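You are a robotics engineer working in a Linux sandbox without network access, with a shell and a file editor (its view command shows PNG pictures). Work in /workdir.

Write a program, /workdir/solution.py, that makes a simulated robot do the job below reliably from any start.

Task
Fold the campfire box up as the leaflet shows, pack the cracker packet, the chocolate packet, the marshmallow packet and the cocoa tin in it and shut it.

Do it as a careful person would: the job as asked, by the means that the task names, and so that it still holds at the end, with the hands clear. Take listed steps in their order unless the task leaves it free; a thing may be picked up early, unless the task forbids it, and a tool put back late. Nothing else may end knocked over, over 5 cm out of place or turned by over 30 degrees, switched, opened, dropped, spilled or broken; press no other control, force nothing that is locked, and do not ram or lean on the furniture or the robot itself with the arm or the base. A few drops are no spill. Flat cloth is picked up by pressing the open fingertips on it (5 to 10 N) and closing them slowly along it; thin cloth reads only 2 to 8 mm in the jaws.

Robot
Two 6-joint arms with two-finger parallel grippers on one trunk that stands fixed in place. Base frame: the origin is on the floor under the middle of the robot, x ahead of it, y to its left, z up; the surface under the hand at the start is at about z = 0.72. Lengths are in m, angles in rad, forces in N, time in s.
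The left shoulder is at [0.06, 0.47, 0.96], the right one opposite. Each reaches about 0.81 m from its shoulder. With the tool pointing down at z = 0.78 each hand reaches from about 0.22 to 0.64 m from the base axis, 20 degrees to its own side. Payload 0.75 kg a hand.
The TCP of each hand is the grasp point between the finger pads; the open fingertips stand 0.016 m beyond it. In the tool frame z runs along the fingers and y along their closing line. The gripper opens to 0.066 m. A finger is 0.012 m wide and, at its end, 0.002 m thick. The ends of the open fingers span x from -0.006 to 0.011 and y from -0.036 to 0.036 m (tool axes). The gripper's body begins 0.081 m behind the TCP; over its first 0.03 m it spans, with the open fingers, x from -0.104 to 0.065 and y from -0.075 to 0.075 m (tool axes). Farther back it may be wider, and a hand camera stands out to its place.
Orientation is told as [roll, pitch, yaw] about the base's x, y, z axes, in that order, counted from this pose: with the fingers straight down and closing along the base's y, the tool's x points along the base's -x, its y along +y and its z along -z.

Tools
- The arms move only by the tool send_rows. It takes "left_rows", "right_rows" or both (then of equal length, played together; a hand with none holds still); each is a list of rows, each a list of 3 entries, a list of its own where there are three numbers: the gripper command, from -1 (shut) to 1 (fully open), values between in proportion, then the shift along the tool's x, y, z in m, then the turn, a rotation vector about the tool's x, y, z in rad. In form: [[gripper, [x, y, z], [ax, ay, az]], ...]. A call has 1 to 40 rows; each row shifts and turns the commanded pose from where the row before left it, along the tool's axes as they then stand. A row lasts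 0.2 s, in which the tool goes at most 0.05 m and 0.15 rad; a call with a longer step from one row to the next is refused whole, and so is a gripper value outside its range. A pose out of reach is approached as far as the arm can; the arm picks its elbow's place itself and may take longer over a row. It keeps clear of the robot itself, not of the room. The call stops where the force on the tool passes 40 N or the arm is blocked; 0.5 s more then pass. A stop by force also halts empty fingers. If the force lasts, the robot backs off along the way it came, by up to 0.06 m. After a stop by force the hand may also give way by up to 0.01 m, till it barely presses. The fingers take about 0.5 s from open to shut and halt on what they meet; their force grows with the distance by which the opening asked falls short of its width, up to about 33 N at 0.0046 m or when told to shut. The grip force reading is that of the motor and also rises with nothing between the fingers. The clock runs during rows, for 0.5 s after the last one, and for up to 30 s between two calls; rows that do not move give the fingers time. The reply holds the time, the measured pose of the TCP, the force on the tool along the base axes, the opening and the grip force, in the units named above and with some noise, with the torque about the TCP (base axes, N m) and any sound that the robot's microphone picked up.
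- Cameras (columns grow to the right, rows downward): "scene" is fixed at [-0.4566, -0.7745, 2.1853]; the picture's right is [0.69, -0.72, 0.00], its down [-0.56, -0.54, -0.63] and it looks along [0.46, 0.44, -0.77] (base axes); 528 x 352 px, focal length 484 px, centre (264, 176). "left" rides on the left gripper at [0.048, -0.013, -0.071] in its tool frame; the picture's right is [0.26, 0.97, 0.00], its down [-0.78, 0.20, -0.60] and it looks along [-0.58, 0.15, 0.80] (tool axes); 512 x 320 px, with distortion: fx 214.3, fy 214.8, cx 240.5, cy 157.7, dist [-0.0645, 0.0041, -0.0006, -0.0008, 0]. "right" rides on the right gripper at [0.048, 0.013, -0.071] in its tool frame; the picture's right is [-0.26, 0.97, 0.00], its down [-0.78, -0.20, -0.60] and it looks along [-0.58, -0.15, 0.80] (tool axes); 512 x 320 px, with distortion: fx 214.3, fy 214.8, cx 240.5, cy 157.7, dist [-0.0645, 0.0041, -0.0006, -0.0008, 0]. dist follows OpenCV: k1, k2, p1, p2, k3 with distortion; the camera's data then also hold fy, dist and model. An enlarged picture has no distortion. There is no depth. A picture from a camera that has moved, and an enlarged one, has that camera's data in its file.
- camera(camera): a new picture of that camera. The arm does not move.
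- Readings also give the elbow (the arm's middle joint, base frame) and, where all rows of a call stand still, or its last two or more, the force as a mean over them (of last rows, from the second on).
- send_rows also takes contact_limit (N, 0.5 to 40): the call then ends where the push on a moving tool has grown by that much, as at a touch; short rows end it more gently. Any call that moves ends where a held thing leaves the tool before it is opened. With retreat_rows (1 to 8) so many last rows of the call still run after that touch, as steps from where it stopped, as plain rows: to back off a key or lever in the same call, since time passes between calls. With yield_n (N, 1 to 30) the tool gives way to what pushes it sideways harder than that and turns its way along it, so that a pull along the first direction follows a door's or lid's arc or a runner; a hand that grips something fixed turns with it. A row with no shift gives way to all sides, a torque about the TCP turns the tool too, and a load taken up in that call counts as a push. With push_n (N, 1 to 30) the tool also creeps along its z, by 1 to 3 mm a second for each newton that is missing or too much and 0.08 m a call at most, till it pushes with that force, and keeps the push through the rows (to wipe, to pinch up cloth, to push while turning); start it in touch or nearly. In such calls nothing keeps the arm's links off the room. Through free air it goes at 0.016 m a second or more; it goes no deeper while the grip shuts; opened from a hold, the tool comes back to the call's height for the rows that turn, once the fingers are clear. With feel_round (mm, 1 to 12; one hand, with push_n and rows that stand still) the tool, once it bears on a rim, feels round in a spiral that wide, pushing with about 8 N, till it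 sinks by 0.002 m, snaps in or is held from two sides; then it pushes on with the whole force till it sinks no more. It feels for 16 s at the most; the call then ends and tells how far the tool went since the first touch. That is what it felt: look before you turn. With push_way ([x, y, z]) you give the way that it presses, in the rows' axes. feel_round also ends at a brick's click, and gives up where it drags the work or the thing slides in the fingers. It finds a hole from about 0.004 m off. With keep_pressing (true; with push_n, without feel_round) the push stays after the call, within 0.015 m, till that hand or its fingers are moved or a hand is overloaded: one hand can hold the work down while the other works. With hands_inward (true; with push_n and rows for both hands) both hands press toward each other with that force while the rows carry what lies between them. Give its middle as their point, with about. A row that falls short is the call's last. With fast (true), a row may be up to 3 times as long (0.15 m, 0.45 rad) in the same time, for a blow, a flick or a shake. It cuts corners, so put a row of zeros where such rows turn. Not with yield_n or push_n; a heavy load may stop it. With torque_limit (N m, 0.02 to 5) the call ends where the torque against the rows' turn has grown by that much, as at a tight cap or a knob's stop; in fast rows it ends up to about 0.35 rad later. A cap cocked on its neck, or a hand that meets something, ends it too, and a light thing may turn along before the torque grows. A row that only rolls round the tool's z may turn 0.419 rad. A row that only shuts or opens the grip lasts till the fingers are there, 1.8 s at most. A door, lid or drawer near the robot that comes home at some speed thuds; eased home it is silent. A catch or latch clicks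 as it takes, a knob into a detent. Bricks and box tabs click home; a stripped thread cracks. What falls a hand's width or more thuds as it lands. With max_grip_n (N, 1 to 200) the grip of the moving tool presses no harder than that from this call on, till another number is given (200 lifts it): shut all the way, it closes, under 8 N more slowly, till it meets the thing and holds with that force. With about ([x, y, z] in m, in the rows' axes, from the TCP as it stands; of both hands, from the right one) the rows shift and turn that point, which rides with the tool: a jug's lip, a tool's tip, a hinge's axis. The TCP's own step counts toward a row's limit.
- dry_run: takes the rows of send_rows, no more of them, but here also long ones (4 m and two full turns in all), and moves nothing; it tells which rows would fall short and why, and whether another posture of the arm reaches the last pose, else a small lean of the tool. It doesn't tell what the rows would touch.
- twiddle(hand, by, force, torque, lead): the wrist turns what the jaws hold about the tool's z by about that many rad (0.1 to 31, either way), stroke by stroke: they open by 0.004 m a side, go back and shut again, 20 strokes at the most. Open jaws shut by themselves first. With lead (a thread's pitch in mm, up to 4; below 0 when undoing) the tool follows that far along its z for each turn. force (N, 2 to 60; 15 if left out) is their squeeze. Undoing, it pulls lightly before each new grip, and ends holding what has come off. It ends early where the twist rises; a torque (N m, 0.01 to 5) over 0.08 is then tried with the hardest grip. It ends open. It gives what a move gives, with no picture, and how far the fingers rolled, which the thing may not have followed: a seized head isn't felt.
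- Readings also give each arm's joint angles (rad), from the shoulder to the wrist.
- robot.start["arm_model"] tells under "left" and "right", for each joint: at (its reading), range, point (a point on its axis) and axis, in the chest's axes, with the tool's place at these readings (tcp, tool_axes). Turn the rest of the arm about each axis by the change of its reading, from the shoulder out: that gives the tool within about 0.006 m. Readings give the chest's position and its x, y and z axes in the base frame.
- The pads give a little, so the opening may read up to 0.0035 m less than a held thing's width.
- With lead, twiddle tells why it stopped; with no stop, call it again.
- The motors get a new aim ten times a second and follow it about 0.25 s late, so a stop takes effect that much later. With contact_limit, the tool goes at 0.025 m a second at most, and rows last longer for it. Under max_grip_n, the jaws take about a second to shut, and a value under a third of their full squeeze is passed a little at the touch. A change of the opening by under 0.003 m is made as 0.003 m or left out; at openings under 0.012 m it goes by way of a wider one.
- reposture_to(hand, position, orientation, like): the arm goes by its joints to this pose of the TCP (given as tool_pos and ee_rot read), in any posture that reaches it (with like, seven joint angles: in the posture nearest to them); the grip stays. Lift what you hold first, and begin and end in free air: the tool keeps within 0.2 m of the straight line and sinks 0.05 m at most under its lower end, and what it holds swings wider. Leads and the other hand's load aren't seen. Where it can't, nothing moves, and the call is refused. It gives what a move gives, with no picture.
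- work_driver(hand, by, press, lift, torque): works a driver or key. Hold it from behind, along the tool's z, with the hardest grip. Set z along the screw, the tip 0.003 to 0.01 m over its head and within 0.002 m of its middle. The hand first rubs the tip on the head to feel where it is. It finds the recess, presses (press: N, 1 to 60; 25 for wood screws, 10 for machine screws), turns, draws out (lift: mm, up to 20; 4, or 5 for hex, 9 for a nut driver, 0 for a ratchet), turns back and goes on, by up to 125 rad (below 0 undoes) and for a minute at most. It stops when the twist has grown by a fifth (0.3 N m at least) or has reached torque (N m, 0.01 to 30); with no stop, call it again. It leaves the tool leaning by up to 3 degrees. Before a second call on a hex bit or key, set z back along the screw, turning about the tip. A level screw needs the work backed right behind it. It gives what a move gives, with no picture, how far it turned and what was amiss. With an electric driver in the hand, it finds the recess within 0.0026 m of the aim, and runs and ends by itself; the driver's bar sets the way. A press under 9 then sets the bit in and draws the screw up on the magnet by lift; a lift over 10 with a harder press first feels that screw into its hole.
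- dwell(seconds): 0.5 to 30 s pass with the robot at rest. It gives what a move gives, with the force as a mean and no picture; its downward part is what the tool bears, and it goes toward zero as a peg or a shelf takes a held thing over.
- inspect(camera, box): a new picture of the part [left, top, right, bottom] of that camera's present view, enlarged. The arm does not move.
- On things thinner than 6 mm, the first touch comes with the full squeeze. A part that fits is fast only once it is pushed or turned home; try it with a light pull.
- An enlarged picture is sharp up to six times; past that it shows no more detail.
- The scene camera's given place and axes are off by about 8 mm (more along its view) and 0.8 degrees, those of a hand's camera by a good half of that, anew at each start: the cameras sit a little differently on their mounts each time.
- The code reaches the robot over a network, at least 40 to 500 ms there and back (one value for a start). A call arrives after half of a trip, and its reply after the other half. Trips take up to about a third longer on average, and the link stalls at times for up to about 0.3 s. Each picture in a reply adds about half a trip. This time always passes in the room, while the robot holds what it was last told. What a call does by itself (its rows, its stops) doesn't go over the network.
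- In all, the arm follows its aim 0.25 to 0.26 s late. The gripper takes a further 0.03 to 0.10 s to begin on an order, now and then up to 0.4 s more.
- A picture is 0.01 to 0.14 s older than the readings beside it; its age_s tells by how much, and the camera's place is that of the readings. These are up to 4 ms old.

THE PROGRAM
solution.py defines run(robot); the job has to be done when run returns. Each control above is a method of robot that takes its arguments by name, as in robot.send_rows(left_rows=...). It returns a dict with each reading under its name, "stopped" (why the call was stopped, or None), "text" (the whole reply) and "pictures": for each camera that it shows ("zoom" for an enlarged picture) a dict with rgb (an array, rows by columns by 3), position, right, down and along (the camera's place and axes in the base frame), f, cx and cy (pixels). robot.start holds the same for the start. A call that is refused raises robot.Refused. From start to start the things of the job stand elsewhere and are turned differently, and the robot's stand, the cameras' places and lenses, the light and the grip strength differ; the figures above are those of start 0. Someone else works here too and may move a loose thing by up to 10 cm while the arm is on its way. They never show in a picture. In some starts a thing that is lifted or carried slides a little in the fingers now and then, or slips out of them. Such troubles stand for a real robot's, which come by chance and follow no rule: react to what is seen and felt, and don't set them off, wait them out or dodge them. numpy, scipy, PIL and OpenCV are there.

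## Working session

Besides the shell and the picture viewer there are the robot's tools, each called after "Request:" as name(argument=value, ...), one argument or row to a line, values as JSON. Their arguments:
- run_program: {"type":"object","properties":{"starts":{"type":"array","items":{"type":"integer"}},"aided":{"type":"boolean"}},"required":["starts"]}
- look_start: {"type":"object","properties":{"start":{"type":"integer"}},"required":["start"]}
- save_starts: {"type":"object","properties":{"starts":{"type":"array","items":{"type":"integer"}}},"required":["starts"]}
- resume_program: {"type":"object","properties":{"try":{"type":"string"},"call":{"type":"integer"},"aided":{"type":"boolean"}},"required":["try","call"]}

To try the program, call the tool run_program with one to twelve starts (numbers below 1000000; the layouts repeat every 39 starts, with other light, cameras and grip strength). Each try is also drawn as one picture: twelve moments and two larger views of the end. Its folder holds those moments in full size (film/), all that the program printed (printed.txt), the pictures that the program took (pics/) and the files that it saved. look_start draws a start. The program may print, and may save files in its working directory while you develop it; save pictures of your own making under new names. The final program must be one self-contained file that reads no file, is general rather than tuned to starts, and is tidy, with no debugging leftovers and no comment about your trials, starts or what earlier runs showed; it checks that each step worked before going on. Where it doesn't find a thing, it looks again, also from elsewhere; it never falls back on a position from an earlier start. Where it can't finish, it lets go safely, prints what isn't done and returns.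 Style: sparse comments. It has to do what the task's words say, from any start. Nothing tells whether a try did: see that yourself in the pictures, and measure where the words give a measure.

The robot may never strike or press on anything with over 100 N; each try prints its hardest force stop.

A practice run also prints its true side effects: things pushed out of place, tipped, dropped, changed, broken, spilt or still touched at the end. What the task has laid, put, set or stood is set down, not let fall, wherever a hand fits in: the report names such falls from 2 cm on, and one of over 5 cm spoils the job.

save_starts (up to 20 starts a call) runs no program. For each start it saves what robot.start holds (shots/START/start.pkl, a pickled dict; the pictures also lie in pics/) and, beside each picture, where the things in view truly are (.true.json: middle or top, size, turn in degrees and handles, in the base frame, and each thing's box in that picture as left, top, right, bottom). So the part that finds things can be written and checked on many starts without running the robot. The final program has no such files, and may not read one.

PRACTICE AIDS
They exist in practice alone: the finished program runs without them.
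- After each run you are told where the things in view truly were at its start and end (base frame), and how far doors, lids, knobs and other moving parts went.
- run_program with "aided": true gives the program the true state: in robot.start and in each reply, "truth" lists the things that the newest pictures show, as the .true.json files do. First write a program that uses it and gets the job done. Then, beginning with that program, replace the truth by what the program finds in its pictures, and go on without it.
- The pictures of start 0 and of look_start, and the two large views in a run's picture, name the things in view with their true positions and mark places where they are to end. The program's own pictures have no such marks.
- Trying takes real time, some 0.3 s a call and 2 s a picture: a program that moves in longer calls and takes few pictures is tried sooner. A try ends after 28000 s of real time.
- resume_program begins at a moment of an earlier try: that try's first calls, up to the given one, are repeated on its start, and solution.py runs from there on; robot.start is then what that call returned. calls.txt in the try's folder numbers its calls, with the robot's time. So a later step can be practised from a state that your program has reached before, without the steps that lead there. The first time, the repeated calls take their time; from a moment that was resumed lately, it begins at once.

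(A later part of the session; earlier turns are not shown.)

Request:
run_program(
  starts=[3,27,38,9,1,5,6,7],
  aided=true,
)

```text
start 3: the program ran to its end; ended at 2640 s after 1343 calls; force stops 5, the hardest at 47 N; side effects: none; picture: runs/081_start3/film.png
truly, at the start (base frame, m): campfire box middle [0.453, 0.069, 0.721], turned 154.0 degrees; cracker packet middle [0.234, -0.292, 0.734], turned 89.0 degrees; campfire box inside top [0.452, 0.067, 0.723], turned 154.0 degrees; chocolate packet middle [0.342, -0.414, 0.729], turned 1.0 degrees; marshmallow packet middle [0.417, 0.332, 0.734], turned -82.0 degrees; cocoa tin middle [0.271, 0.315, 0.734], turned -137.0 degrees; campfire box lid middle [0.359, -0.128, 0.721], turned to 0.0 degrees (shut 90.0, open 0.0); campfire box left lid wing middle [0.454, -0.177, 0.721], turned to 0.0 degrees (shut 90.0, open 0.0); campfire box lid flap middle [0.315, -0.22, 0.721], turned to 0.0 degrees (shut 90.0, open 0.0); campfire box back wall middle [0.405, -0.032, 0.721], turned to -0.0 degrees (shut 90.0, open 0.0); campfire box right lid wing middle [0.262, -0.085, 0.721], turned to 0.0 degrees (shut 90.0, open 0.0); campfire box left back ear middle [0.51, -0.082, 0.721], turned to 0.0 degrees (shut 90.0, open 0.0); campfire box right front ear middle [0.396, 0.22, 0.721], turned to -0.0 degrees (shut 90.0, open 0.0); campfire box inner wall middle [0.526, 0.22, 0.721], turned to -0.0 degrees (shut 90.0, open 0.0); campfire box wall top middle [0.514, 0.195, 0.721], turned to -0.0 degrees (shut 90.0, open 0.0); campfire box right back ear middle [0.3, 0.018, 0.721], turned to 0.0 degrees (shut 90.0, open 0.0)
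truly, at the end (base frame, m): campfire box middle [0.428, 0.047, 0.721], turned -172.0 degrees; cracker packet middle [0.462, 0.041, 0.737], turned 22.0 degrees; campfire box inside top [0.428, 0.045, 0.723], turned -172.0 degrees; chocolate packet middle [0.388, 0.08, 0.732], turned -177.0 degrees; marshmallow packet middle [0.464, 0.099, 0.737], turned 22.0 degrees; cocoa tin middle [0.363, 0.037, 0.737], turned 179.0 degrees; campfire box lid flap middle [0.434, 0.007, 0.917], turned to 53.1 degrees (shut 90.0, open 0.0); campfire box lid middle [0.441, -0.042, 0.836], turned to 61.4 degrees (shut 90.0, open 0.0); campfire box right lid wing middle [0.354, -0.035, 0.832], turned to 93.7 degrees (shut 90.0, open 0.0); campfire box left lid wing middle [0.524, -0.01, 0.832], turned to 91.9 degrees (shut 90.0, open 0.0); campfire box back wall middle [0.443, -0.055, 0.741], turned to 49.6 degrees (shut 90.0, open 0.0); campfire box right back ear middle [0.376, -0.038, 0.747], turned to 103.5 degrees (shut 90.0, open 0.0); leaflet middle [0.712, -0.178, 0.853], turned -91.0 degrees; campfire box left back ear middle [0.521, 0.005, 0.747], turned to 168.3 degrees (shut 90.0, open 0.0); campfire box right side middle [0.338, 0.034, 0.747], turned to 89.7 degrees (shut 90.0, open 0.0); campfire box left side middle [0.519, 0.06, 0.747], turned to 89.7 degrees (shut 90.0, open 0.0)
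truly, parts that move: campfire box lid turns from 90 (shut) to 0 (open) degrees: 0 at the start, -0.1 to 105.9 on the way, 61.4 at the end; campfire box left lid wing turns from 90 (shut) to 0 (open) degrees: 0 at the start, 0 to 153.3 on the way, 91.9 at the end; campfire box lid flap turns from 90 (shut) to 0 (open) degrees: 0 at the start, 0 to 101.4 on the way, 53.1 at the end; campfire box back wall turns from 90 (shut) to 0 (open) degrees: -0 at the start, -0.8 to 87.4 on the way, 49.6 at the end; campfire box right lid wing turns from 90 (shut) to 0 (open) degrees: 0 at the start, 0 to 156.4 on the way, 93.7 at the end; campfire box left back ear turns from 90 (shut) to 0 (open) degrees: 0 at the start, -60.3 to 172 on the way, 168.3 at the end; campfire box right front ear turns from 90 (shut) to 0 (open) degrees: -0 at the start, -56.1 to 170.3 on the way, 89.6 at the end; campfire box inner wall turns from 90 (shut) to 0 (open) degrees: -0 at the start, -0.1 to 109.3 on the way, 86.3 at the end

start 27: the program ran to its end; ended at 2068 s after 942 calls; force stops 1, the hardest at 40 N; side effects: none; picture: runs/081_start27/film.png
truly, at the start (base frame, m): campfire box middle [0.466, 0.033, 0.721], turned 169.0 degrees; cracker packet middle [0.55, -0.378, 0.734], turned 12.0 degrees; campfire box inside top [0.465, 0.032, 0.723], turned 169.0 degrees; chocolate packet middle [0.346, -0.366, 0.729], turned 147.0 degrees; marshmallow packet middle [0.717, 0.233, 0.734], turned 90.0 degrees; cocoa tin middle [0.458, 0.337, 0.734], turned -63.0 degrees; campfire box right front ear middle [0.373, 0.166, 0.721], turned to -0.0 degrees (shut 90.0, open 0.0); campfire box right side middle [0.351, 0.056, 0.721], turned to 0.0 degrees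 (shut 90.0, open 0.0); campfire box front wall middle [0.487, 0.143, 0.721], turned to -0.0 degrees (shut 90.0, open 0.0); campfire box wall top middle [0.493, 0.171, 0.721], turned to -0.0 degrees (shut 90.0, open 0.0); campfire box right lid wing middle [0.318, -0.163, 0.721], turned to 0.0 degrees (shut 90.0, open 0.0); campfire box right back ear middle [0.33, -0.053, 0.721], turned to 0.0 degrees (shut 90.0, open 0.0); campfire box inner wall middle [0.498, 0.198, 0.721], turned to -0.0 degrees (shut 90.0, open 0.0); campfire box lid middle [0.423, -0.181, 0.721], turned to 0.0 degrees (shut 90.0, open 0.0); campfire box back wall middle [0.444, -0.076, 0.721], turned to -0.0 degrees (shut 90.0, open 0.0); campfire box lid flap middle [0.403, -0.281, 0.721], turned to 0.0 degrees (shut 90.0, open 0.0)
truly, at the end (base frame, m): campfire box middle [0.398, 0.001, 0.722], turned 178.0 degrees; cracker packet middle [0.425, -0.479, 0.734], turned 0.0 degrees; campfire box inside top [0.398, 0.0, 0.723], turned 178.0 degrees; chocolate packet middle [0.564, -0.449, 0.729], turned -180.0 degrees; marshmallow packet middle [0.717, 0.233, 0.734], turned 90.0 degrees; cocoa tin middle [0.427, 0.441, 0.734], turned -63.0 degrees; campfire box right lid wing middle [0.284, -0.216, 0.722], turned to 0.2 degrees (shut 90.0, open 0.0); campfire box right back ear middle [0.331, -0.081, 0.747], turned to 87.8 degrees (shut 90.0, open 0.0); campfire box right side middle [0.306, 0.005, 0.747], turned to 88.0 degrees (shut 90.0, open 0.0); campfire box lid middle [0.39, -0.217, 0.721], turned to 0.0 degrees (shut 90.0, open 0.0); campfire box back wall middle [0.394, -0.11, 0.721], turned to -0.0 degrees (shut 90.0, open 0.0); campfire box lid flap middle [0.387, -0.319, 0.722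], turned to 0.0 degrees (shut 90.0, open 0.0)
truly, parts that move: campfire box right front ear turns from 90 (shut) to 0 (open) degrees: -0 at the start, -24.9 to 162.1 on the way, 85.8 at the end; campfire box right side turns from 90 (shut) to 0 (open) degrees: 0 at the start, 0 to 146.6 on the way, 88 at the end; campfire box front wall turns from 90 (shut) to 0 (open) degrees: -0 at the start, -0.1 to 90.6 on the way, 52.2 at the end; campfire box wall top turns from 90 (shut) to 0 (open) degrees: -0 at the start, -0.1 to 60 on the way, 33.2 at the end; campfire box right lid wing turns from 90 (shut) to 0 (open) degrees: 0 at the start, 0 to 0.2 on the way, 0.2 at the end; campfire box right back ear turns from 90 (shut) to 0 (open) degrees: 0 at the start, -25.2 to 169.9 on the way, 87.8 at the end; campfire box inner wall turns from 90 (shut) to 0 (open) degrees: -0 at the start, -0 to 127.1 on the way, 74.9 at the end; campfire box lid turns from 90 (shut) to 0 (open) degrees: 0 at the start, -0.3 to 0.2 on the way, 0 at the end

start 38: the program ran to its end; ended at 487 s after 250 calls; force stops 0; side effects: none; picture: runs/081_start38/film.png
truly, at the start (base frame, m): campfire box middle [0.45, 0.079, 0.721], turned 179.0 degrees; cracker packet middle [0.61, -0.377, 0.734], turned 137.0 degrees; campfire box inside top [0.45, 0.077, 0.723], turned 179.0 degrees; chocolate packet middle [0.296, -0.306, 0.729], turned 126.0 degrees; marshmallow packet middle [0.286, 0.333, 0.734], turned -164.0 degrees; cocoa tin middle [0.401, 0.507, 0.734], turned 67.0 degrees; campfire box right back ear middle [0.332, -0.03, 0.721], turned to 0.0 degrees (shut 90.0, open 0.0); campfire box right lid wing middle [0.341, -0.141, 0.721], turned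 to 0.0 degrees (shut 90.0, open 0.0); campfire box right side middle [0.334, 0.081, 0.721], turned to 0.0 degrees (shut 90.0, open 0.0); campfire box back wall middle [0.449, -0.033, 0.721], turned to -0.0 degrees (shut 90.0, open 0.0); campfire box lid middle [0.447, -0.139, 0.721], turned to 0.0 degrees (shut 90.0, open 0.0); campfire box right front ear middle [0.335, 0.193, 0.721], turned to -0.0 degrees (shut 90.0, open 0.0); campfire box front wall middle [0.452, 0.191, 0.721], turned to -0.0 degrees (shut 90.0, open 0.0); campfire box wall top middle [0.452, 0.219, 0.721], turned to -0.0 degrees (shut 90.0, open 0.0); campfire box inner wall middle [0.453, 0.247, 0.721], turned to -0.0 degrees (shut 90.0, open 0.0); campfire box lid flap middle [0.446, -0.241, 0.721], turned to 0.0 degrees (shut 90.0, open 0.0)
truly, at the end (base frame, m): campfire box middle [0.513, 0.049, 0.722], turned 174.0 degrees; cracker packet middle [0.61, -0.377, 0.734], turned 137.0 degrees; campfire box inside top [0.513, 0.047, 0.723], turned 174.0 degrees; chocolate packet middle [0.427, -0.44, 0.729], turned -180.0 degrees; marshmallow packet middle [0.416, 0.421, 0.734], turned -180.0 degrees; cocoa tin middle [0.401, 0.507, 0.734], turned 67.0 degrees; long log middle [0.344, -0.89, 0.729], turned 0.0 degrees; campfire box right front ear middle [0.412, 0.172, 0.734], turned to 0.0 degrees (shut 90.0, open 0.0); campfire box lid flap middle [0.481, -0.27, 0.722], turned to 0.0 degrees (shut 90.0, open 0.0); long log middle [0.344, -0.941, 0.729], turned 0.0 degrees; campfire box right side middle [0.401, 0.06, 0.734], turned to 30.8 degrees (shut 90.0, open 0.0); short log middle [0.525, -0.89, 0.729], turned 0.0 degrees
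truly, parts that move: campfire box right back ear turns from 90 (shut) to 0 (open) degrees: 0 at the start, 0 to 0.1 on the way, 0.1 at the end; campfire box right lid wing turns from 90 (shut) to 0 (open) degrees: 0 at the start, 0 to 0 on the way, 0 at the end; campfire box right side turns from 90 (shut) to 0 (open) degrees: 0 at the start, 0 to 63.5 on the way, 30.8 at the end; campfire box back wall turns from 90 (shut) to 0 (open) degrees: -0 at the start, -0 to -0 on the way, -0 at the end; campfire box lid turns from 90 (shut) to 0 (open) degrees: 0 at the start, 0 to 0 on the way, 0 at the end; campfire box right front ear turns from 90 (shut) to 0 (open) degrees: -0 at the start, -0 to -0 on the way, 0 at the end; campfire box front wall turns from 90 (shut) to 0 (open) degrees: -0 at the start, -0 to -0 on the way, 0 at the end; campfire box wall top turns from 90 (shut) to 0 (open) degrees: -0 at the start, -0 to -0 on the way, -0 at the end

start 9: the program ran to its end; ended at 1557 s after 610 calls; force stops 0; side effects: none; picture: runs/081_start9/film.png
truly, at the start (base frame, m): campfire box middle [0.389, -0.027, 0.721], turned 4.0 degrees; cracker packet middle [0.514, -0.362, 0.734], turned -89.0 degrees; campfire box inside top [0.389, -0.025, 0.723], turned 4.0 degrees; chocolate packet middle [0.392, -0.342, 0.729], turned -27.0 degrees; marshmallow packet middle [0.636, 0.292, 0.734], turned 155.0 degrees; cocoa tin middle [0.46, 0.386, 0.734], turned 32.0 degrees; campfire box left front ear middle [0.28, -0.147, 0.721], turned to -0.0 degrees (shut 90.0, open 0.0); campfire box back wall middle [0.381, 0.085, 0.721], turned to -0.0 degrees (shut 90.0, open 0.0); campfire box front wall middle [0.396, -0.138, 0.721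], turned to -0.0 degrees (shut 90.0, open 0.0); campfire box left back ear middle [0.265, 0.077, 0.721], turned to 0.0 degrees (shut 90.0, open 0.0); campfire box wall top middle [0.398, -0.166, 0.721], turned to -0.0 degrees (shut 90.0, open 0.0); campfire box inner wall middle [0.4, -0.194, 0.721], turned to -0.0 degrees (shut 90.0, open 0.0); campfire box lid middle [0.374, 0.191, 0.721], turned to 0.0 degrees (shut 90.0, open 0.0); campfire box left side middle [0.272, -0.034, 0.721], turned to -0.0 degrees (shut 90.0, open 0.0); campfire box left lid wing middle [0.268, 0.187, 0.721], turned to 0.0 degrees (shut 90.0, open 0.0); campfire box right back ear middle [0.498, 0.092, 0.721], turned to 0.0 degrees (shut 90.0, open 0.0)
truly, at the end (base frame, m): campfire box middle [0.406, -0.008, 0.722], turned 0.0 degrees; cracker packet middle [0.444, -0.459, 0.734], turned -140.0 degrees; campfire box inside top [0.406, -0.007, 0.723], turned 0.0 degrees; chocolate packet middle [0.345, -0.398, 0.729], turned 0.0 degrees; marshmallow packet middle [0.636, 0.292, 0.734], turned 155.0 degrees; cocoa tin middle [0.418, 0.448, 0.734], turned 33.0 degrees; campfire box left back ear middle [0.299, 0.099, 0.746], turned to -35.2 degrees (shut 90.0, open 0.0); campfire box left lid wing middle [0.302, 0.214, 0.722], turned to 0.0 degrees (shut 90.0, open 0.0); campfire box left side middle [0.315, -0.008, 0.747], turned to 89.6 degrees (shut 90.0, open 0.0); campfire box lid middle [0.408, 0.21, 0.721], turned to 0.0 degrees (shut 90.0, open 0.0); campfire box back wall middle [0.407, 0.103, 0.721], turned to -0.0 degrees (shut 90.0, open 0.0); campfire box lid flap middle [0.409, 0.312, 0.721], turned to 0.0 degrees (shut 90.0, open 0.0); long log middle [0.394, -0.94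, 0.729], turned 0.0 degrees
truly, parts that move: campfire box left front ear turns from 90 (shut) to 0 (open) degrees: -0 at the start, -63 to 172 on the way, 95.1 at the end; campfire box back wall turns from 90 (shut) to 0 (open) degrees: -0 at the start, -0.5 to 0.4 on the way, -0 at the end; campfire box front wall turns from 90 (shut) to 0 (open) degrees: -0 at the start, -0.2 to 0.3 on the way, 0 at the end; campfire box left back ear turns from 90 (shut) to 0 (open) degrees: 0 at the start, -63.3 to 0 on the way, -35.2 at the end; campfire box wall top turns from 90 (shut) to 0 (open) degrees: -0 at the start, -0 to -0 on the way, -0 at the end; campfire box inner wall turns from 90 (shut) to 0 (open) degrees: -0 at the start, -0 to -0 on the way, 0 at the end; campfire box lid turns from 90 (shut) to 0 (open) degrees: 0 at the start, -0.2 to 0.3 on the way, 0 at the end; campfire box left side turns from 90 (shut) to 0 (open) degrees: -0 at the start, -0 to 157.6 on the way, 89.6 at the end

start 1: the program ran to its end; ended at 1845 s after 959 calls; force stops 0; side effects: none; picture: runs/081_start1/film.png
truly, at the start (base frame, m): campfire box middle [0.377, 0.015, 0.721], turned 30.0 degrees; cracker packet middle [0.498, -0.342, 0.734], turned -158.0 degrees; campfire box inside top [0.376, 0.017, 0.723], turned 30.0 degrees; chocolate packet middle [0.277, -0.264, 0.729], turned 114.0 degrees; marshmallow packet middle [0.576, 0.421, 0.734], turned 63.0 degrees; cocoa tin middle [0.41, 0.407, 0.734], turned -116.0 degrees; campfire box front wall middle [0.433, -0.081, 0.721], turned to -0.0 degrees (shut 90.0, open 0.0); campfire box wall top middle [0.448, -0.106, 0.721], turned to -0.0 degrees (shut 90.0, open 0.0); campfire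 box inner wall middle [0.462, -0.13, 0.721], turned to -0.0 degrees (shut 90.0, open 0.0); campfire box left front ear middle [0.333, -0.141, 0.721], turned to -0.0 degrees (shut 90.0, open 0.0); campfire box left side middle [0.276, -0.044, 0.721], turned to 0.0 degrees (shut 90.0, open 0.0); campfire box right front ear middle [0.534, -0.023, 0.721], turned to -0.0 degrees (shut 90.0, open 0.0); campfire box right side middle [0.478, 0.074, 0.721], turned to 0.0 degrees (shut 90.0, open 0.0); campfire box right lid wing middle [0.357, 0.26, 0.721], turned to 0.0 degrees (shut 90.0, open 0.0); campfire box right back ear middle [0.421, 0.17, 0.721], turned to 0.0 degrees (shut 90.0, open 0.0); campfire box lid middle [0.267, 0.204, 0.721], turned to -0.0 degrees (shut 90.0, open 0.0)
truly, at the end (base frame, m): campfire box middle [0.394, -0.011, 0.721], turned 2.0 degrees; cracker packet middle [0.368, 0.024, 0.737], turned -178.0 degrees; campfire box inside top [0.393, -0.009, 0.723], turned 2.0 degrees; chocolate packet middle [0.425, -0.035, 0.732], turned -177.0 degrees; cocoa tin middle [0.451, 0.028, 0.737], turned -115.0 degrees; campfire box lid flap middle [0.381, 0.301, 0.738], turned to 53.8 degrees (shut 90.0, open 0.0); long log middle [0.344, -0.89, 0.729], turned 0.0 degrees; campfire box right lid wing middle [0.471, 0.214, 0.741], turned to 89.7 degrees (shut 90.0, open 0.0); campfire box lid middle [0.384, 0.207, 0.722], turned to -0.0 degrees (shut 90.0, open 0.0); long log middle [0.344, -0.941, 0.729], turned 0.0 degrees; short log middle [0.525, -0.89, 0.729], turned 0.0 degrees; campfire box left lid wing middle [0.299, 0.207, 0.741], turned to 94.9 degrees (shut 90.0, open 0.0)
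truly, parts that move: campfire box front wall turns from 90 (shut) to 0 (open) degrees: -0 at the start, -0.1 to 90.6 on the way, 89.4 at the end; campfire box wall top turns from 90 (shut) to 0 (open) degrees: -0 at the start, -0 to 97.6 on the way, 89.8 at the end; campfire box inner wall turns from 90 (shut) to 0 (open) degrees: -0 at the start, -0.1 to 108.9 on the way, 89.3 at the end; campfire box left front ear turns from 90 (shut) to 0 (open) degrees: -0 at the start, -51.2 to 162.2 on the way, 89.6 at the end; campfire box left side turns from 90 (shut) to 0 (open) degrees: 0 at the start, 0 to 154 on the way, 89.9 at the end; campfire box right front ear turns from 90 (shut) to 0 (open) degrees: -0 at the start, -24.5 to 172 on the way, 89.6 at the end; campfire box right side turns from 90 (shut) to 0 (open) degrees: 0 at the start, 0 to 146.5 on the way, 89.7 at the end; campfire box right lid wing turns from 90 (shut) to 0 (open) degrees: 0 at the start, 0 to 149.9 on the way, 89.7 at the end

start 5: the program ran to its end; ended at 1940 s after 1004 calls; force stops 0; side effects: none; picture: runs/081_start5/film.png
truly, at the start (base frame, m): campfire box middle [0.352, -0.169, 0.721], turned -13.0 degrees; cracker packet middle [0.537, -0.426, 0.734], turned 85.0 degrees; campfire box inside top [0.352, -0.167, 0.723], turned -13.0 degrees; chocolate packet middle [0.301, -0.465, 0.729], turned 92.0 degrees; marshmallow packet middle [0.475, 0.24, 0.734], turned -66.0 degrees; cocoa tin middle [0.408, 0.334, 0.734], turned 139.0 degrees; campfire box lid middle [0.4, 0.044, 0.721], turned to 0.0 degrees (shut 90.0, open 0.0); campfire box back wall middle [0.377, -0.06, 0.721], turned to -0.0 degrees (shut 90.0, open 0.0); campfire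 box left lid wing middle [0.297, 0.071, 0.721], turned to 0.0 degrees (shut 90.0, open 0.0); campfire box left back ear middle [0.263, -0.035, 0.721], turned to 0.0 degrees (shut 90.0, open 0.0); campfire box right front ear middle [0.44, -0.305, 0.721], turned to -0.0 degrees (shut 90.0, open 0.0); campfire box lid flap middle [0.423, 0.143, 0.721], turned to 0.0 degrees (shut 90.0, open 0.0); campfire box right lid wing middle [0.505, 0.023, 0.721], turned to 0.0 degrees (shut 90.0, open 0.0); campfire box right back ear middle [0.49, -0.086, 0.721], turned to 0.0 degrees (shut 90.0, open 0.0); campfire box wall top middle [0.321, -0.306, 0.721], turned to -0.0 degrees (shut 90.0, open 0.0); campfire box inner wall middle [0.314, -0.333, 0.721], turned to -0.0 degrees (shut 90.0, open 0.0)
truly, at the end (base frame, m): campfire box middle [0.395, -0.017, 0.721], turned 0.0 degrees; cracker packet middle [0.372, 0.02, 0.737], turned 1.0 degrees; campfire box inside top [0.395, -0.015, 0.723], turned 0.0 degrees; chocolate packet middle [0.425, -0.044, 0.732], turned 179.0 degrees; cocoa tin middle [0.45, 0.018, 0.737], turned 79.0 degrees
truly, parts that move: campfire box lid turns from 90 (shut) to 0 (open) degrees: 0 at the start, -1.7 to 93.1 on the way, 93.1 at the end; campfire box back wall turns from 90 (shut) to 0 (open) degrees: -0 at the start, -0.8 to 90.5 on the way, 87.5 at the end; campfire box left lid wing turns from 90 (shut) to 0 (open) degrees: 0 at the start, 0 to 152 on the way, 90.5 at the end; campfire box left back ear turns from 90 (shut) to 0 (open) degrees: 0 at the start, -43 to 168 on the way, 89.4 at the end; campfire box right front ear turns from 90 (shut) to 0 (open) degrees: -0 at the start, -16.1 to 172 on the way, 89.6 at the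 end; campfire box lid flap turns from 90 (shut) to 0 (open) degrees: 0 at the start, 0 to 113.5 on the way, 86.6 at the end; campfire box right lid wing turns from 90 (shut) to 0 (open) degrees: 0 at the start, 0 to 159.1 on the way, 94.5 at the end; campfire box right back ear turns from 90 (shut) to 0 (open) degrees: 0 at the start, -16.3 to 171.5 on the way, 89.4 at the end

start 6: the program ran to its end; ended at 2392 s after 1112 calls; force stops 0; side effects: none; picture: runs/081_start6/film.png
truly, at the start (base frame, m): campfire box middle [0.332, 0.004, 0.721], turned -21.0 degrees; cracker packet middle [0.589, -0.322, 0.734], turned -29.0 degrees; campfire box inside top [0.333, 0.006, 0.723], turned -21.0 degrees; chocolate packet middle [0.419, -0.282, 0.729], turned 28.0 degrees; marshmallow packet middle [0.315, 0.385, 0.734], turned -87.0 degrees; cocoa tin middle [0.625, 0.285, 0.734], turned -95.0 degrees; campfire box back wall middle [0.372, 0.108, 0.721], turned to -0.0 degrees (shut 90.0, open 0.0); campfire box lid middle [0.41, 0.208, 0.721], turned to 0.0 degrees (shut 90.0, open 0.0); campfire box right back ear middle [0.481, 0.066, 0.721], turned to 0.0 degrees (shut 90.0, open 0.0); campfire box right lid wing middle [0.511, 0.173, 0.721], turned to 0.0 degrees (shut 90.0, open 0.0); campfire box front wall middle [0.292, -0.101, 0.721], turned to -0.0 degrees (shut 90.0, open 0.0); campfire box wall top middle [0.282, -0.127, 0.721], turned to -0.0 degrees (shut 90.0, open 0.0); campfire box right front ear middle [0.401, -0.143, 0.721], turned to -0.0 degrees (shut 90.0, open 0.0); campfire box left back ear middle [0.263, 0.149, 0.721], turned to 0.0 degrees (shut 90.0, open 0.0); campfire box left lid wing middle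 [0.312, 0.249, 0.721], turned to 0.0 degrees (shut 90.0, open 0.0); campfire box inner wall middle [0.272, -0.153, 0.721], turned to -0.0 degrees (shut 90.0, open 0.0)
truly, at the end (base frame, m): campfire box middle [0.4, -0.026, 0.721], turned -2.0 degrees; cracker packet middle [0.374, 0.01, 0.737], turned 0.0 degrees; campfire box inside top [0.4, -0.024, 0.723], turned -2.0 degrees; chocolate packet middle [0.428, -0.054, 0.732], turned -2.0 degrees; cocoa tin middle [0.452, 0.009, 0.737], turned -98.0 degrees; long log middle [0.294, -0.94, 0.729], turned 0.0 degrees
truly, parts that move: campfire box back wall turns from 90 (shut) to 0 (open) degrees: -0 at the start, -0.6 to 90.5 on the way, 87.5 at the end; campfire box lid turns from 90 (shut) to 0 (open) degrees: 0 at the start, -1.5 to 93.1 on the way, 93.1 at the end; campfire box right back ear turns from 90 (shut) to 0 (open) degrees: 0 at the start, -24.4 to 172 on the way, 89.4 at the end; campfire box right lid wing turns from 90 (shut) to 0 (open) degrees: 0 at the start, 0 to 158.2 on the way, 94 at the end; campfire box front wall turns from 90 (shut) to 0 (open) degrees: -0 at the start, -0.1 to 90.6 on the way, 89.4 at the end; campfire box wall top turns from 90 (shut) to 0 (open) degrees: -0 at the start, -0 to 98.1 on the way, 89.3 at the end; campfire box right front ear turns from 90 (shut) to 0 (open) degrees: -0 at the start, -24.4 to 172 on the way, 89.6 at the end; campfire box left back ear turns from 90 (shut) to 0 (open) degrees: 0 at the start, -55.1 to 167.1 on the way, 89.5 at the end

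start 7: the program ran to its end; ended at 2593 s after 1318 calls; force stops 0; side effects: none; picture: runs/081_start7/film.png
truly, at the start (base frame, m): campfire box middle [0.418, 0.036, 0.721], turned -8.0 degrees; cracker packet middle [0.662, -0.3, 0.734], turned 116.0 degrees; campfire box inside top [0.418, 0.038, 0.723], turned -8.0 degrees; chocolate packet middle [0.463, -0.38, 0.729], turned 87.0 degrees; marshmallow packet middle [0.355, 0.424, 0.734], turned 136.0 degrees; cocoa tin middle [0.574, 0.41, 0.734], turned -64.0 degrees; campfire box lid middle [0.447, 0.253, 0.721], turned to 0.0 degrees (shut 90.0, open 0.0); campfire box left lid wing middle [0.342, 0.27, 0.721], turned to 0.0 degrees (shut 90.0, open 0.0); campfire box back wall middle [0.433, 0.147, 0.721], turned to -0.0 degrees (shut 90.0, open 0.0); campfire box left front ear middle [0.288, -0.06, 0.721], turned to -0.0 degrees (shut 90.0, open 0.0); campfire box inner wall middle [0.396, -0.13, 0.721], turned to -0.0 degrees (shut 90.0, open 0.0); campfire box wall top middle [0.4, -0.103, 0.721], turned to -0.0 degrees (shut 90.0, open 0.0); campfire box front wall middle [0.404, -0.075, 0.721], turned to -0.0 degrees (shut 90.0, open 0.0); campfire box left back ear middle [0.317, 0.162, 0.721], turned to 0.0 degrees (shut 90.0, open 0.0); campfire box lid flap middle [0.46, 0.354, 0.721], turned to 0.0 degrees (shut 90.0, open 0.0); campfire box right lid wing middle [0.553, 0.242, 0.721], turned to 0.0 degrees (shut 90.0, open 0.0)
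truly, at the end (base frame, m): campfire box middle [0.391, -0.009, 0.721], turned -1.0 degrees; cracker packet middle [0.365, 0.028, 0.737], turned 0.0 degrees; campfire box inside top [0.391, -0.007, 0.723], turned -1.0 degrees; chocolate packet middle [0.419, -0.036, 0.732], turned -1.0 degrees; cocoa tin middle [0.447, 0.027, 0.737], turned -100.0 degrees; campfire box left lid wing middle [0.305, -0.004, 0.752], turned to 92.3 degrees (shut 90.0, open 0.0); campfire box left side middle [0.299, -0.008, 0.747], turned to 89.3 degrees (shut 90.0, open 0.0); campfire box back wall middle [0.392, 0.079, 0.747], turned to 87.5 degrees (shut 90.0, open 0.0); long log middle [0.344, -0.94, 0.729], turned 0.0 degrees; campfire box lid middle [0.391, -0.002, 0.771], turned to 92.8 degrees (shut 90.0, open 0.0)
truly, parts that move: campfire box lid turns from 90 (shut) to 0 (open) degrees: 0 at the start, -0.1 to 92.8 on the way, 92.8 at the end; campfire box left lid wing turns from 90 (shut) to 0 (open) degrees: 0 at the start, 0 to 155.6 on the way, 92.3 at the end; campfire box back wall turns from 90 (shut) to 0 (open) degrees: -0 at the start, -0.7 to 90.6 on the way, 87.5 at the end; campfire box left front ear turns from 90 (shut) to 0 (open) degrees: -0 at the start, -64.4 to 160.4 on the way, 89.6 at the end; campfire box inner wall turns from 90 (shut) to 0 (open) degrees: -0 at the start, -0 to 109.8 on the way, 89.2 at the end; campfire box wall top turns from 90 (shut) to 0 (open) degrees: -0 at the start, -0 to 98.1 on the way, 90 at the end; campfire box front wall turns from 90 (shut) to 0 (open) degrees: -0 at the start, -0.1 to 90.5 on the way, 89.4 at the end; campfire box left back ear turns from 90 (shut) to 0 (open) degrees: 0 at the start, -64.8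 to 161.5 on the way, 89.4 at the end
```

```bash
cd /workdir; cat > dev/st <<'E'
#!/bin/bash
for d in runs/$1_*; do echo -n "${d#runs/}: "; grep -E "NOTE (trouble|GAVE)|CHECKPOINT|Error" $d/out.txt | sed -E 's/CHECKPOINT //; s/NOTE //' | cut -c1-110 | tr '\n' ';'; echo; done
E
chmod +x dev/st; dev/st 081
```

```text
081_start1: survey 36;make_room 72;raise_sides 367;tuck_ears 418;lock_front 525;crease_lid 819;trouble fill Failed('no pose within reach');trouble fill Failed('no pose within reach');trouble fill Failed('no pose within reach');GAVE UP fill no pose within reach;
081_start27: survey 38;make_room 94;raise_sides 554;tuck_ears 607;trouble lock_front Failed('the box has moved');trouble lock_front Failed('the box has moved');trouble lock_front Failed('the tabs do not click home');GAVE UP lock_front the tabs do not click home;
081_start3: survey 36;make_room 91;raise_sides 456;tuck_ears 541;lock_front 723;crease_lid 1025;fill 1159;trouble shut Stopped('stopped in row 2 (right hand): the force on the tool passed its limit at 40 N (the readi;trouble shut Stopped('stopped in row 2 (right hand): the force on the tool passed its limit at 40 N (the readi;trouble shut Stopped('stopped in row 1 (right hand): the force on the tool passed its limit at 40 N (the readi;GAVE UP shut stopped in row 1 (right hand): the force on the tool passed its limit at 40 N (the readings are f;
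081_start38: survey 36;make_room 73;trouble raise_sides Failed('no pose within reach');trouble raise_sides Failed('no pose within reach');trouble raise_sides Failed('no pose within reach');GAVE UP raise_sides no pose within reach;
081_start5: survey 38;make_room 74;raise_sides 357;tuck_ears 408;lock_front 512;crease_lid 800;fill 940;shut 1004;
081_start6: survey 36;make_room 97;raise_sides 468;tuck_ears 519;lock_front 618;crease_lid 906;fill 1048;shut 1112;
081_start7: survey 36;make_room 54;raise_sides 410;tuck_ears 474;trouble lock_front Failed('the tabs do not click home');trouble lock_front Failed('the tabs do not click home');lock_front 748;crease_lid 1090;fill 1254;shut 1318;
081_start9: survey 36;make_room 93;raise_sides 374;trouble tuck_ears Failed('a front ear stands out');trouble tuck_ears Failed('a front ear stands out');trouble tuck_ears Failed('a front ear stands out');GAVE UP tuck_ears a front ear stands out;
```

```bash
cd /workdir; python dev/passes.py 081_start38 081_start27 081_start9 | cut -c1-130; grep -E "VIEW" runs/081_start38/out.txt | tail -22 | cut -c1-100
```

```text
081_start27
   97 l -3.9/16/0.50 -3.4/27/0.83 -2.6/24/0.53 -2.0/22/0.17 -1.8/22/-0.58 | heel -13.1 > -10.8 | rs 0 > 1 > 1 
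   116 l -3.8/15/0.51 -3.3/29/0.90 -2.6/24/0.53 -2.3/21/0.44 -1.8/20/-0.51 | heel -12.7 > -9.4 | rs 1 > 1 > 1 
   136 r -2.9/23/0.71 -2.4/21/0.28 -2.2/23/-0.77 | heel -11.9 > -11.6 | rs 1 > 39 > 16 
   159 r -1.5/18/-0.64 | heel -13.1 > -8.7 | rs 16 > 56 > 27 
   179 r -1.1/20/-0.58 | heel -19.8 > -13.9 | rs 27 > 117 > 64 
   233 l -0.2/28/-0.89 -0.3/22/-0.49 | heel -41.2 > -41.0 | rs 64 > 140 > 75  flatten:held
   271 l -0.3/27/-0.87 -0.3/25/-0.99 -0.2/19/-0.79 | heel -47.9 > -48.1 | rs 75 > 135 > 77  grip:held
   305 l -0.5/23/-0.89 | heel -50.3 > -49.7 | rs 77 > 142 > 88 
   332 l -3.1/20/0.58 -3.0/17/0.36 -2.0/21/-1.03 | heel -11.1 > -11.9 | ls 0 > 1 > 1 
   348 l -3.3/20/0.94 -2.7/18/-0.70 | heel -11.6 > -12.4 | ls 1 > 15 > 2 
   365 l -3.3/21/0.42 -2.6/17/-0.90 -2.7/21/-1.02 | heel -11.5 > -11.5 | ls 2 > 43 > 20 
   389 l -0.0/22/-0.50 | heel -12.6 > -12.9 | ls 20 > 58 > 28  grip:force
   410 l 0.1/22/-0.52 | heel -14.3 > -14.6 | ls 28 > 93 > 48  grip:held
   498 l -0.0/22/-0.77 | heel -19.7 > -19.7 | ls 37 > 122 > 71 
   527 l -0.9/22/-0.82 | heel -44.4 > -42.3 | ls 71 > 144 > 87 
   611 l -3.7/19/0.60 -2.9/19/0.44 -2.5/19/-0.44 | heel -7.6 > -8.2 | wt 0 > 14 > 0 
   631 l -3.9/18/0.86 -3.1/16/0.33 -2.6/17/0.21 -1.7/22/-0.97 | heel -8.8 > -8.5 | wt 0 > 12 > 0 
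   652 l -0.1/20/-0.87 | heel -9.7 > -10.1 | wt 0 > 12 > 0 
081_start38
   76 l -3.5/30/1.20 -2.6/22/0.45 -2.3/20/-0.91 | heel -11.2 > -11.8 | rs 0 > 1 > 1 
   92 l -3.6/26/0.61 -2.9/22/0.49 -2.4/21/-0.94 | heel -11.1 > -11.1 | rs 1 > 2 > 1 
   109 l -3.5/26/0.78 -3.0/23/0.47 -2.5/20/-0.99 | heel -12.3 > -15.1 | rs 1 > 14 > 0 
   128 l -3.4/26/0.57 -2.6/22/0.45 -2.4/21/0.11 -1.9/21/-0.97 | heel -11.7 > -12.8 | rs 0 > 1 > 1 
   146 l -3.5/27/0.81 -2.7/22/0.45 -2.2/19/-0.93 | heel -11.1 > -11.0 | rs 1 > 12 > 0 
   168 l -3.7/18/0.27 -3.4/30/0.83 -2.5/23/0.41 -2.2/22/-0.12 | heel -11.1 > -13.4 | rs 0 > 1 > 1 
   184 l -3.3/30/1.18 -2.4/26/0.35 -2.2/25/-0.33 | heel -10.8 > -15.0 | rs 1 > 12 > 0 
   202 l -4.0/16/0.25 -2.8/31/1.22 -2.4/24/0.22 -2.1/22/-0.54 | heel -12.4 > -15.8 | rs 0 > 39 > 18 
   224 l -1.9/24/-0.66 -1.9/24/-1.08 -1.8/18/-0.85 | heel -14.2 > -15.3 | rs 18 > 64 > 31 
081_start9
   97 r -4.3/22/-0.93 | heel -13.1 > -15.3 | ls 0 > 44 > 22 
   118 r -0.7/24/-0.80 -0.7/20/-0.60 | heel -18.7 > -18.7 | ls 22 > 62 > 34 
   149 r -0.8/24/-0.96 -0.9/19/-0.76 | heel -20.9 > -18.5 | ls 34 > 121 > 67 
   215 r -0.7/31/-0.98 -0.8/25/-0.96 | heel -42.3 > -42.2 | ls 67 > 141 > 79  flatten:held
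   251 r -0.4/25/-0.72 -0.4/22/-0.88 | heel -54.1 > -54.1 | ls 79 > 150 > 94 
   279 r -3.2/22/0.79 -2.8/19/-0.72 | heel -9.8 > -10.2 | rs 0 > 44 > 21 
   300 r 0.3/25/-1.11 0.2/19/-0.85 | heel -13.1 > -12.9 | rs 21 > 67 > 34 
   321 r 0.4/22/-0.42 | heel -17.0 > -17.1 | rs 34 > 126 > 66 
   347 r 0.3/28/-1.25 0.2/23/-0.57 | heel -40.2 > -38.3 | rs 66 > 146 > 92 
  VIEW 31 right ok n122 0.94  |  b[2 -3 0]
  VIEW 33 right ok n94 1.00 cracker packet err[-9 -7 -1] |  b[1 -4 0]
  VIEW 33 right ok n72 1.00 chocolate packet err[-6 -5 -1] |  b[1 -5 0]
  VIEW 35 scene ok n260 0.99  |  b[1 -5 0]
  VIEW 38 right ok n62 1.00 chocolate packet err[-5 -3 -1] |  b[1 -5 0]
  VIEW 40 right ok n72 1.00 chocolate packet err[-5 -3 -1] |  b[0 -5 0]
  VIEW 54 right ok n60 1.00 chocolate packet err[-7 -6 -0] |  b[0 -5 0]
  VIEW 57 left ok n53 0.78 marshmallow packet err[3 -4 -1] |  b[0 -5 0]
  VIEW 59 left ok n55 0.81 marshmallow packet err[3 -4 -1] |  b[0 -5 0]
  VIEW 73 left ok n68 1.00 marshmallow packet err[4 -5 -1] |  b[0 -4 0]
  VIEW 75 left ok n80 0.93  |  b[0 -6 1]
  VIEW 91 left ok n123 0.99  | rs=1 b[-0 -6 1]
  VIEW 108 left ok n45 0.98  | rs=1 b[-0 -5 1]
  VIEW 127 left ok n122 0.99  |  b[-1 -7 1]
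  VIEW 145 left ok n46 0.98  | rs=1 b[-1 -6 1]
  VIEW 167 left ok n46 0.98 rs=2 |  b[0 -7 0]
  VIEW 183 left ok n44 0.98 rs=2 | rs=1 b[-1 -7 1]
  VIEW 201 left ok n49 0.96  |  b[0 -6 0]
  VIEW 223 left ok n50 0.98 rs=10 | rs=18 b[-1 -6 1]
  VIEW 248 scene ok n224 0.99 rs=29 | rs=31 b[0 -5 0]
  VIEW 249 scene ok n223 0.99 rs=30 | rs=31 b[1 -6 0]
  VIEW 250 scene ok n223 0.99 rs=30 | rs=31 b[1 -6 0]
```

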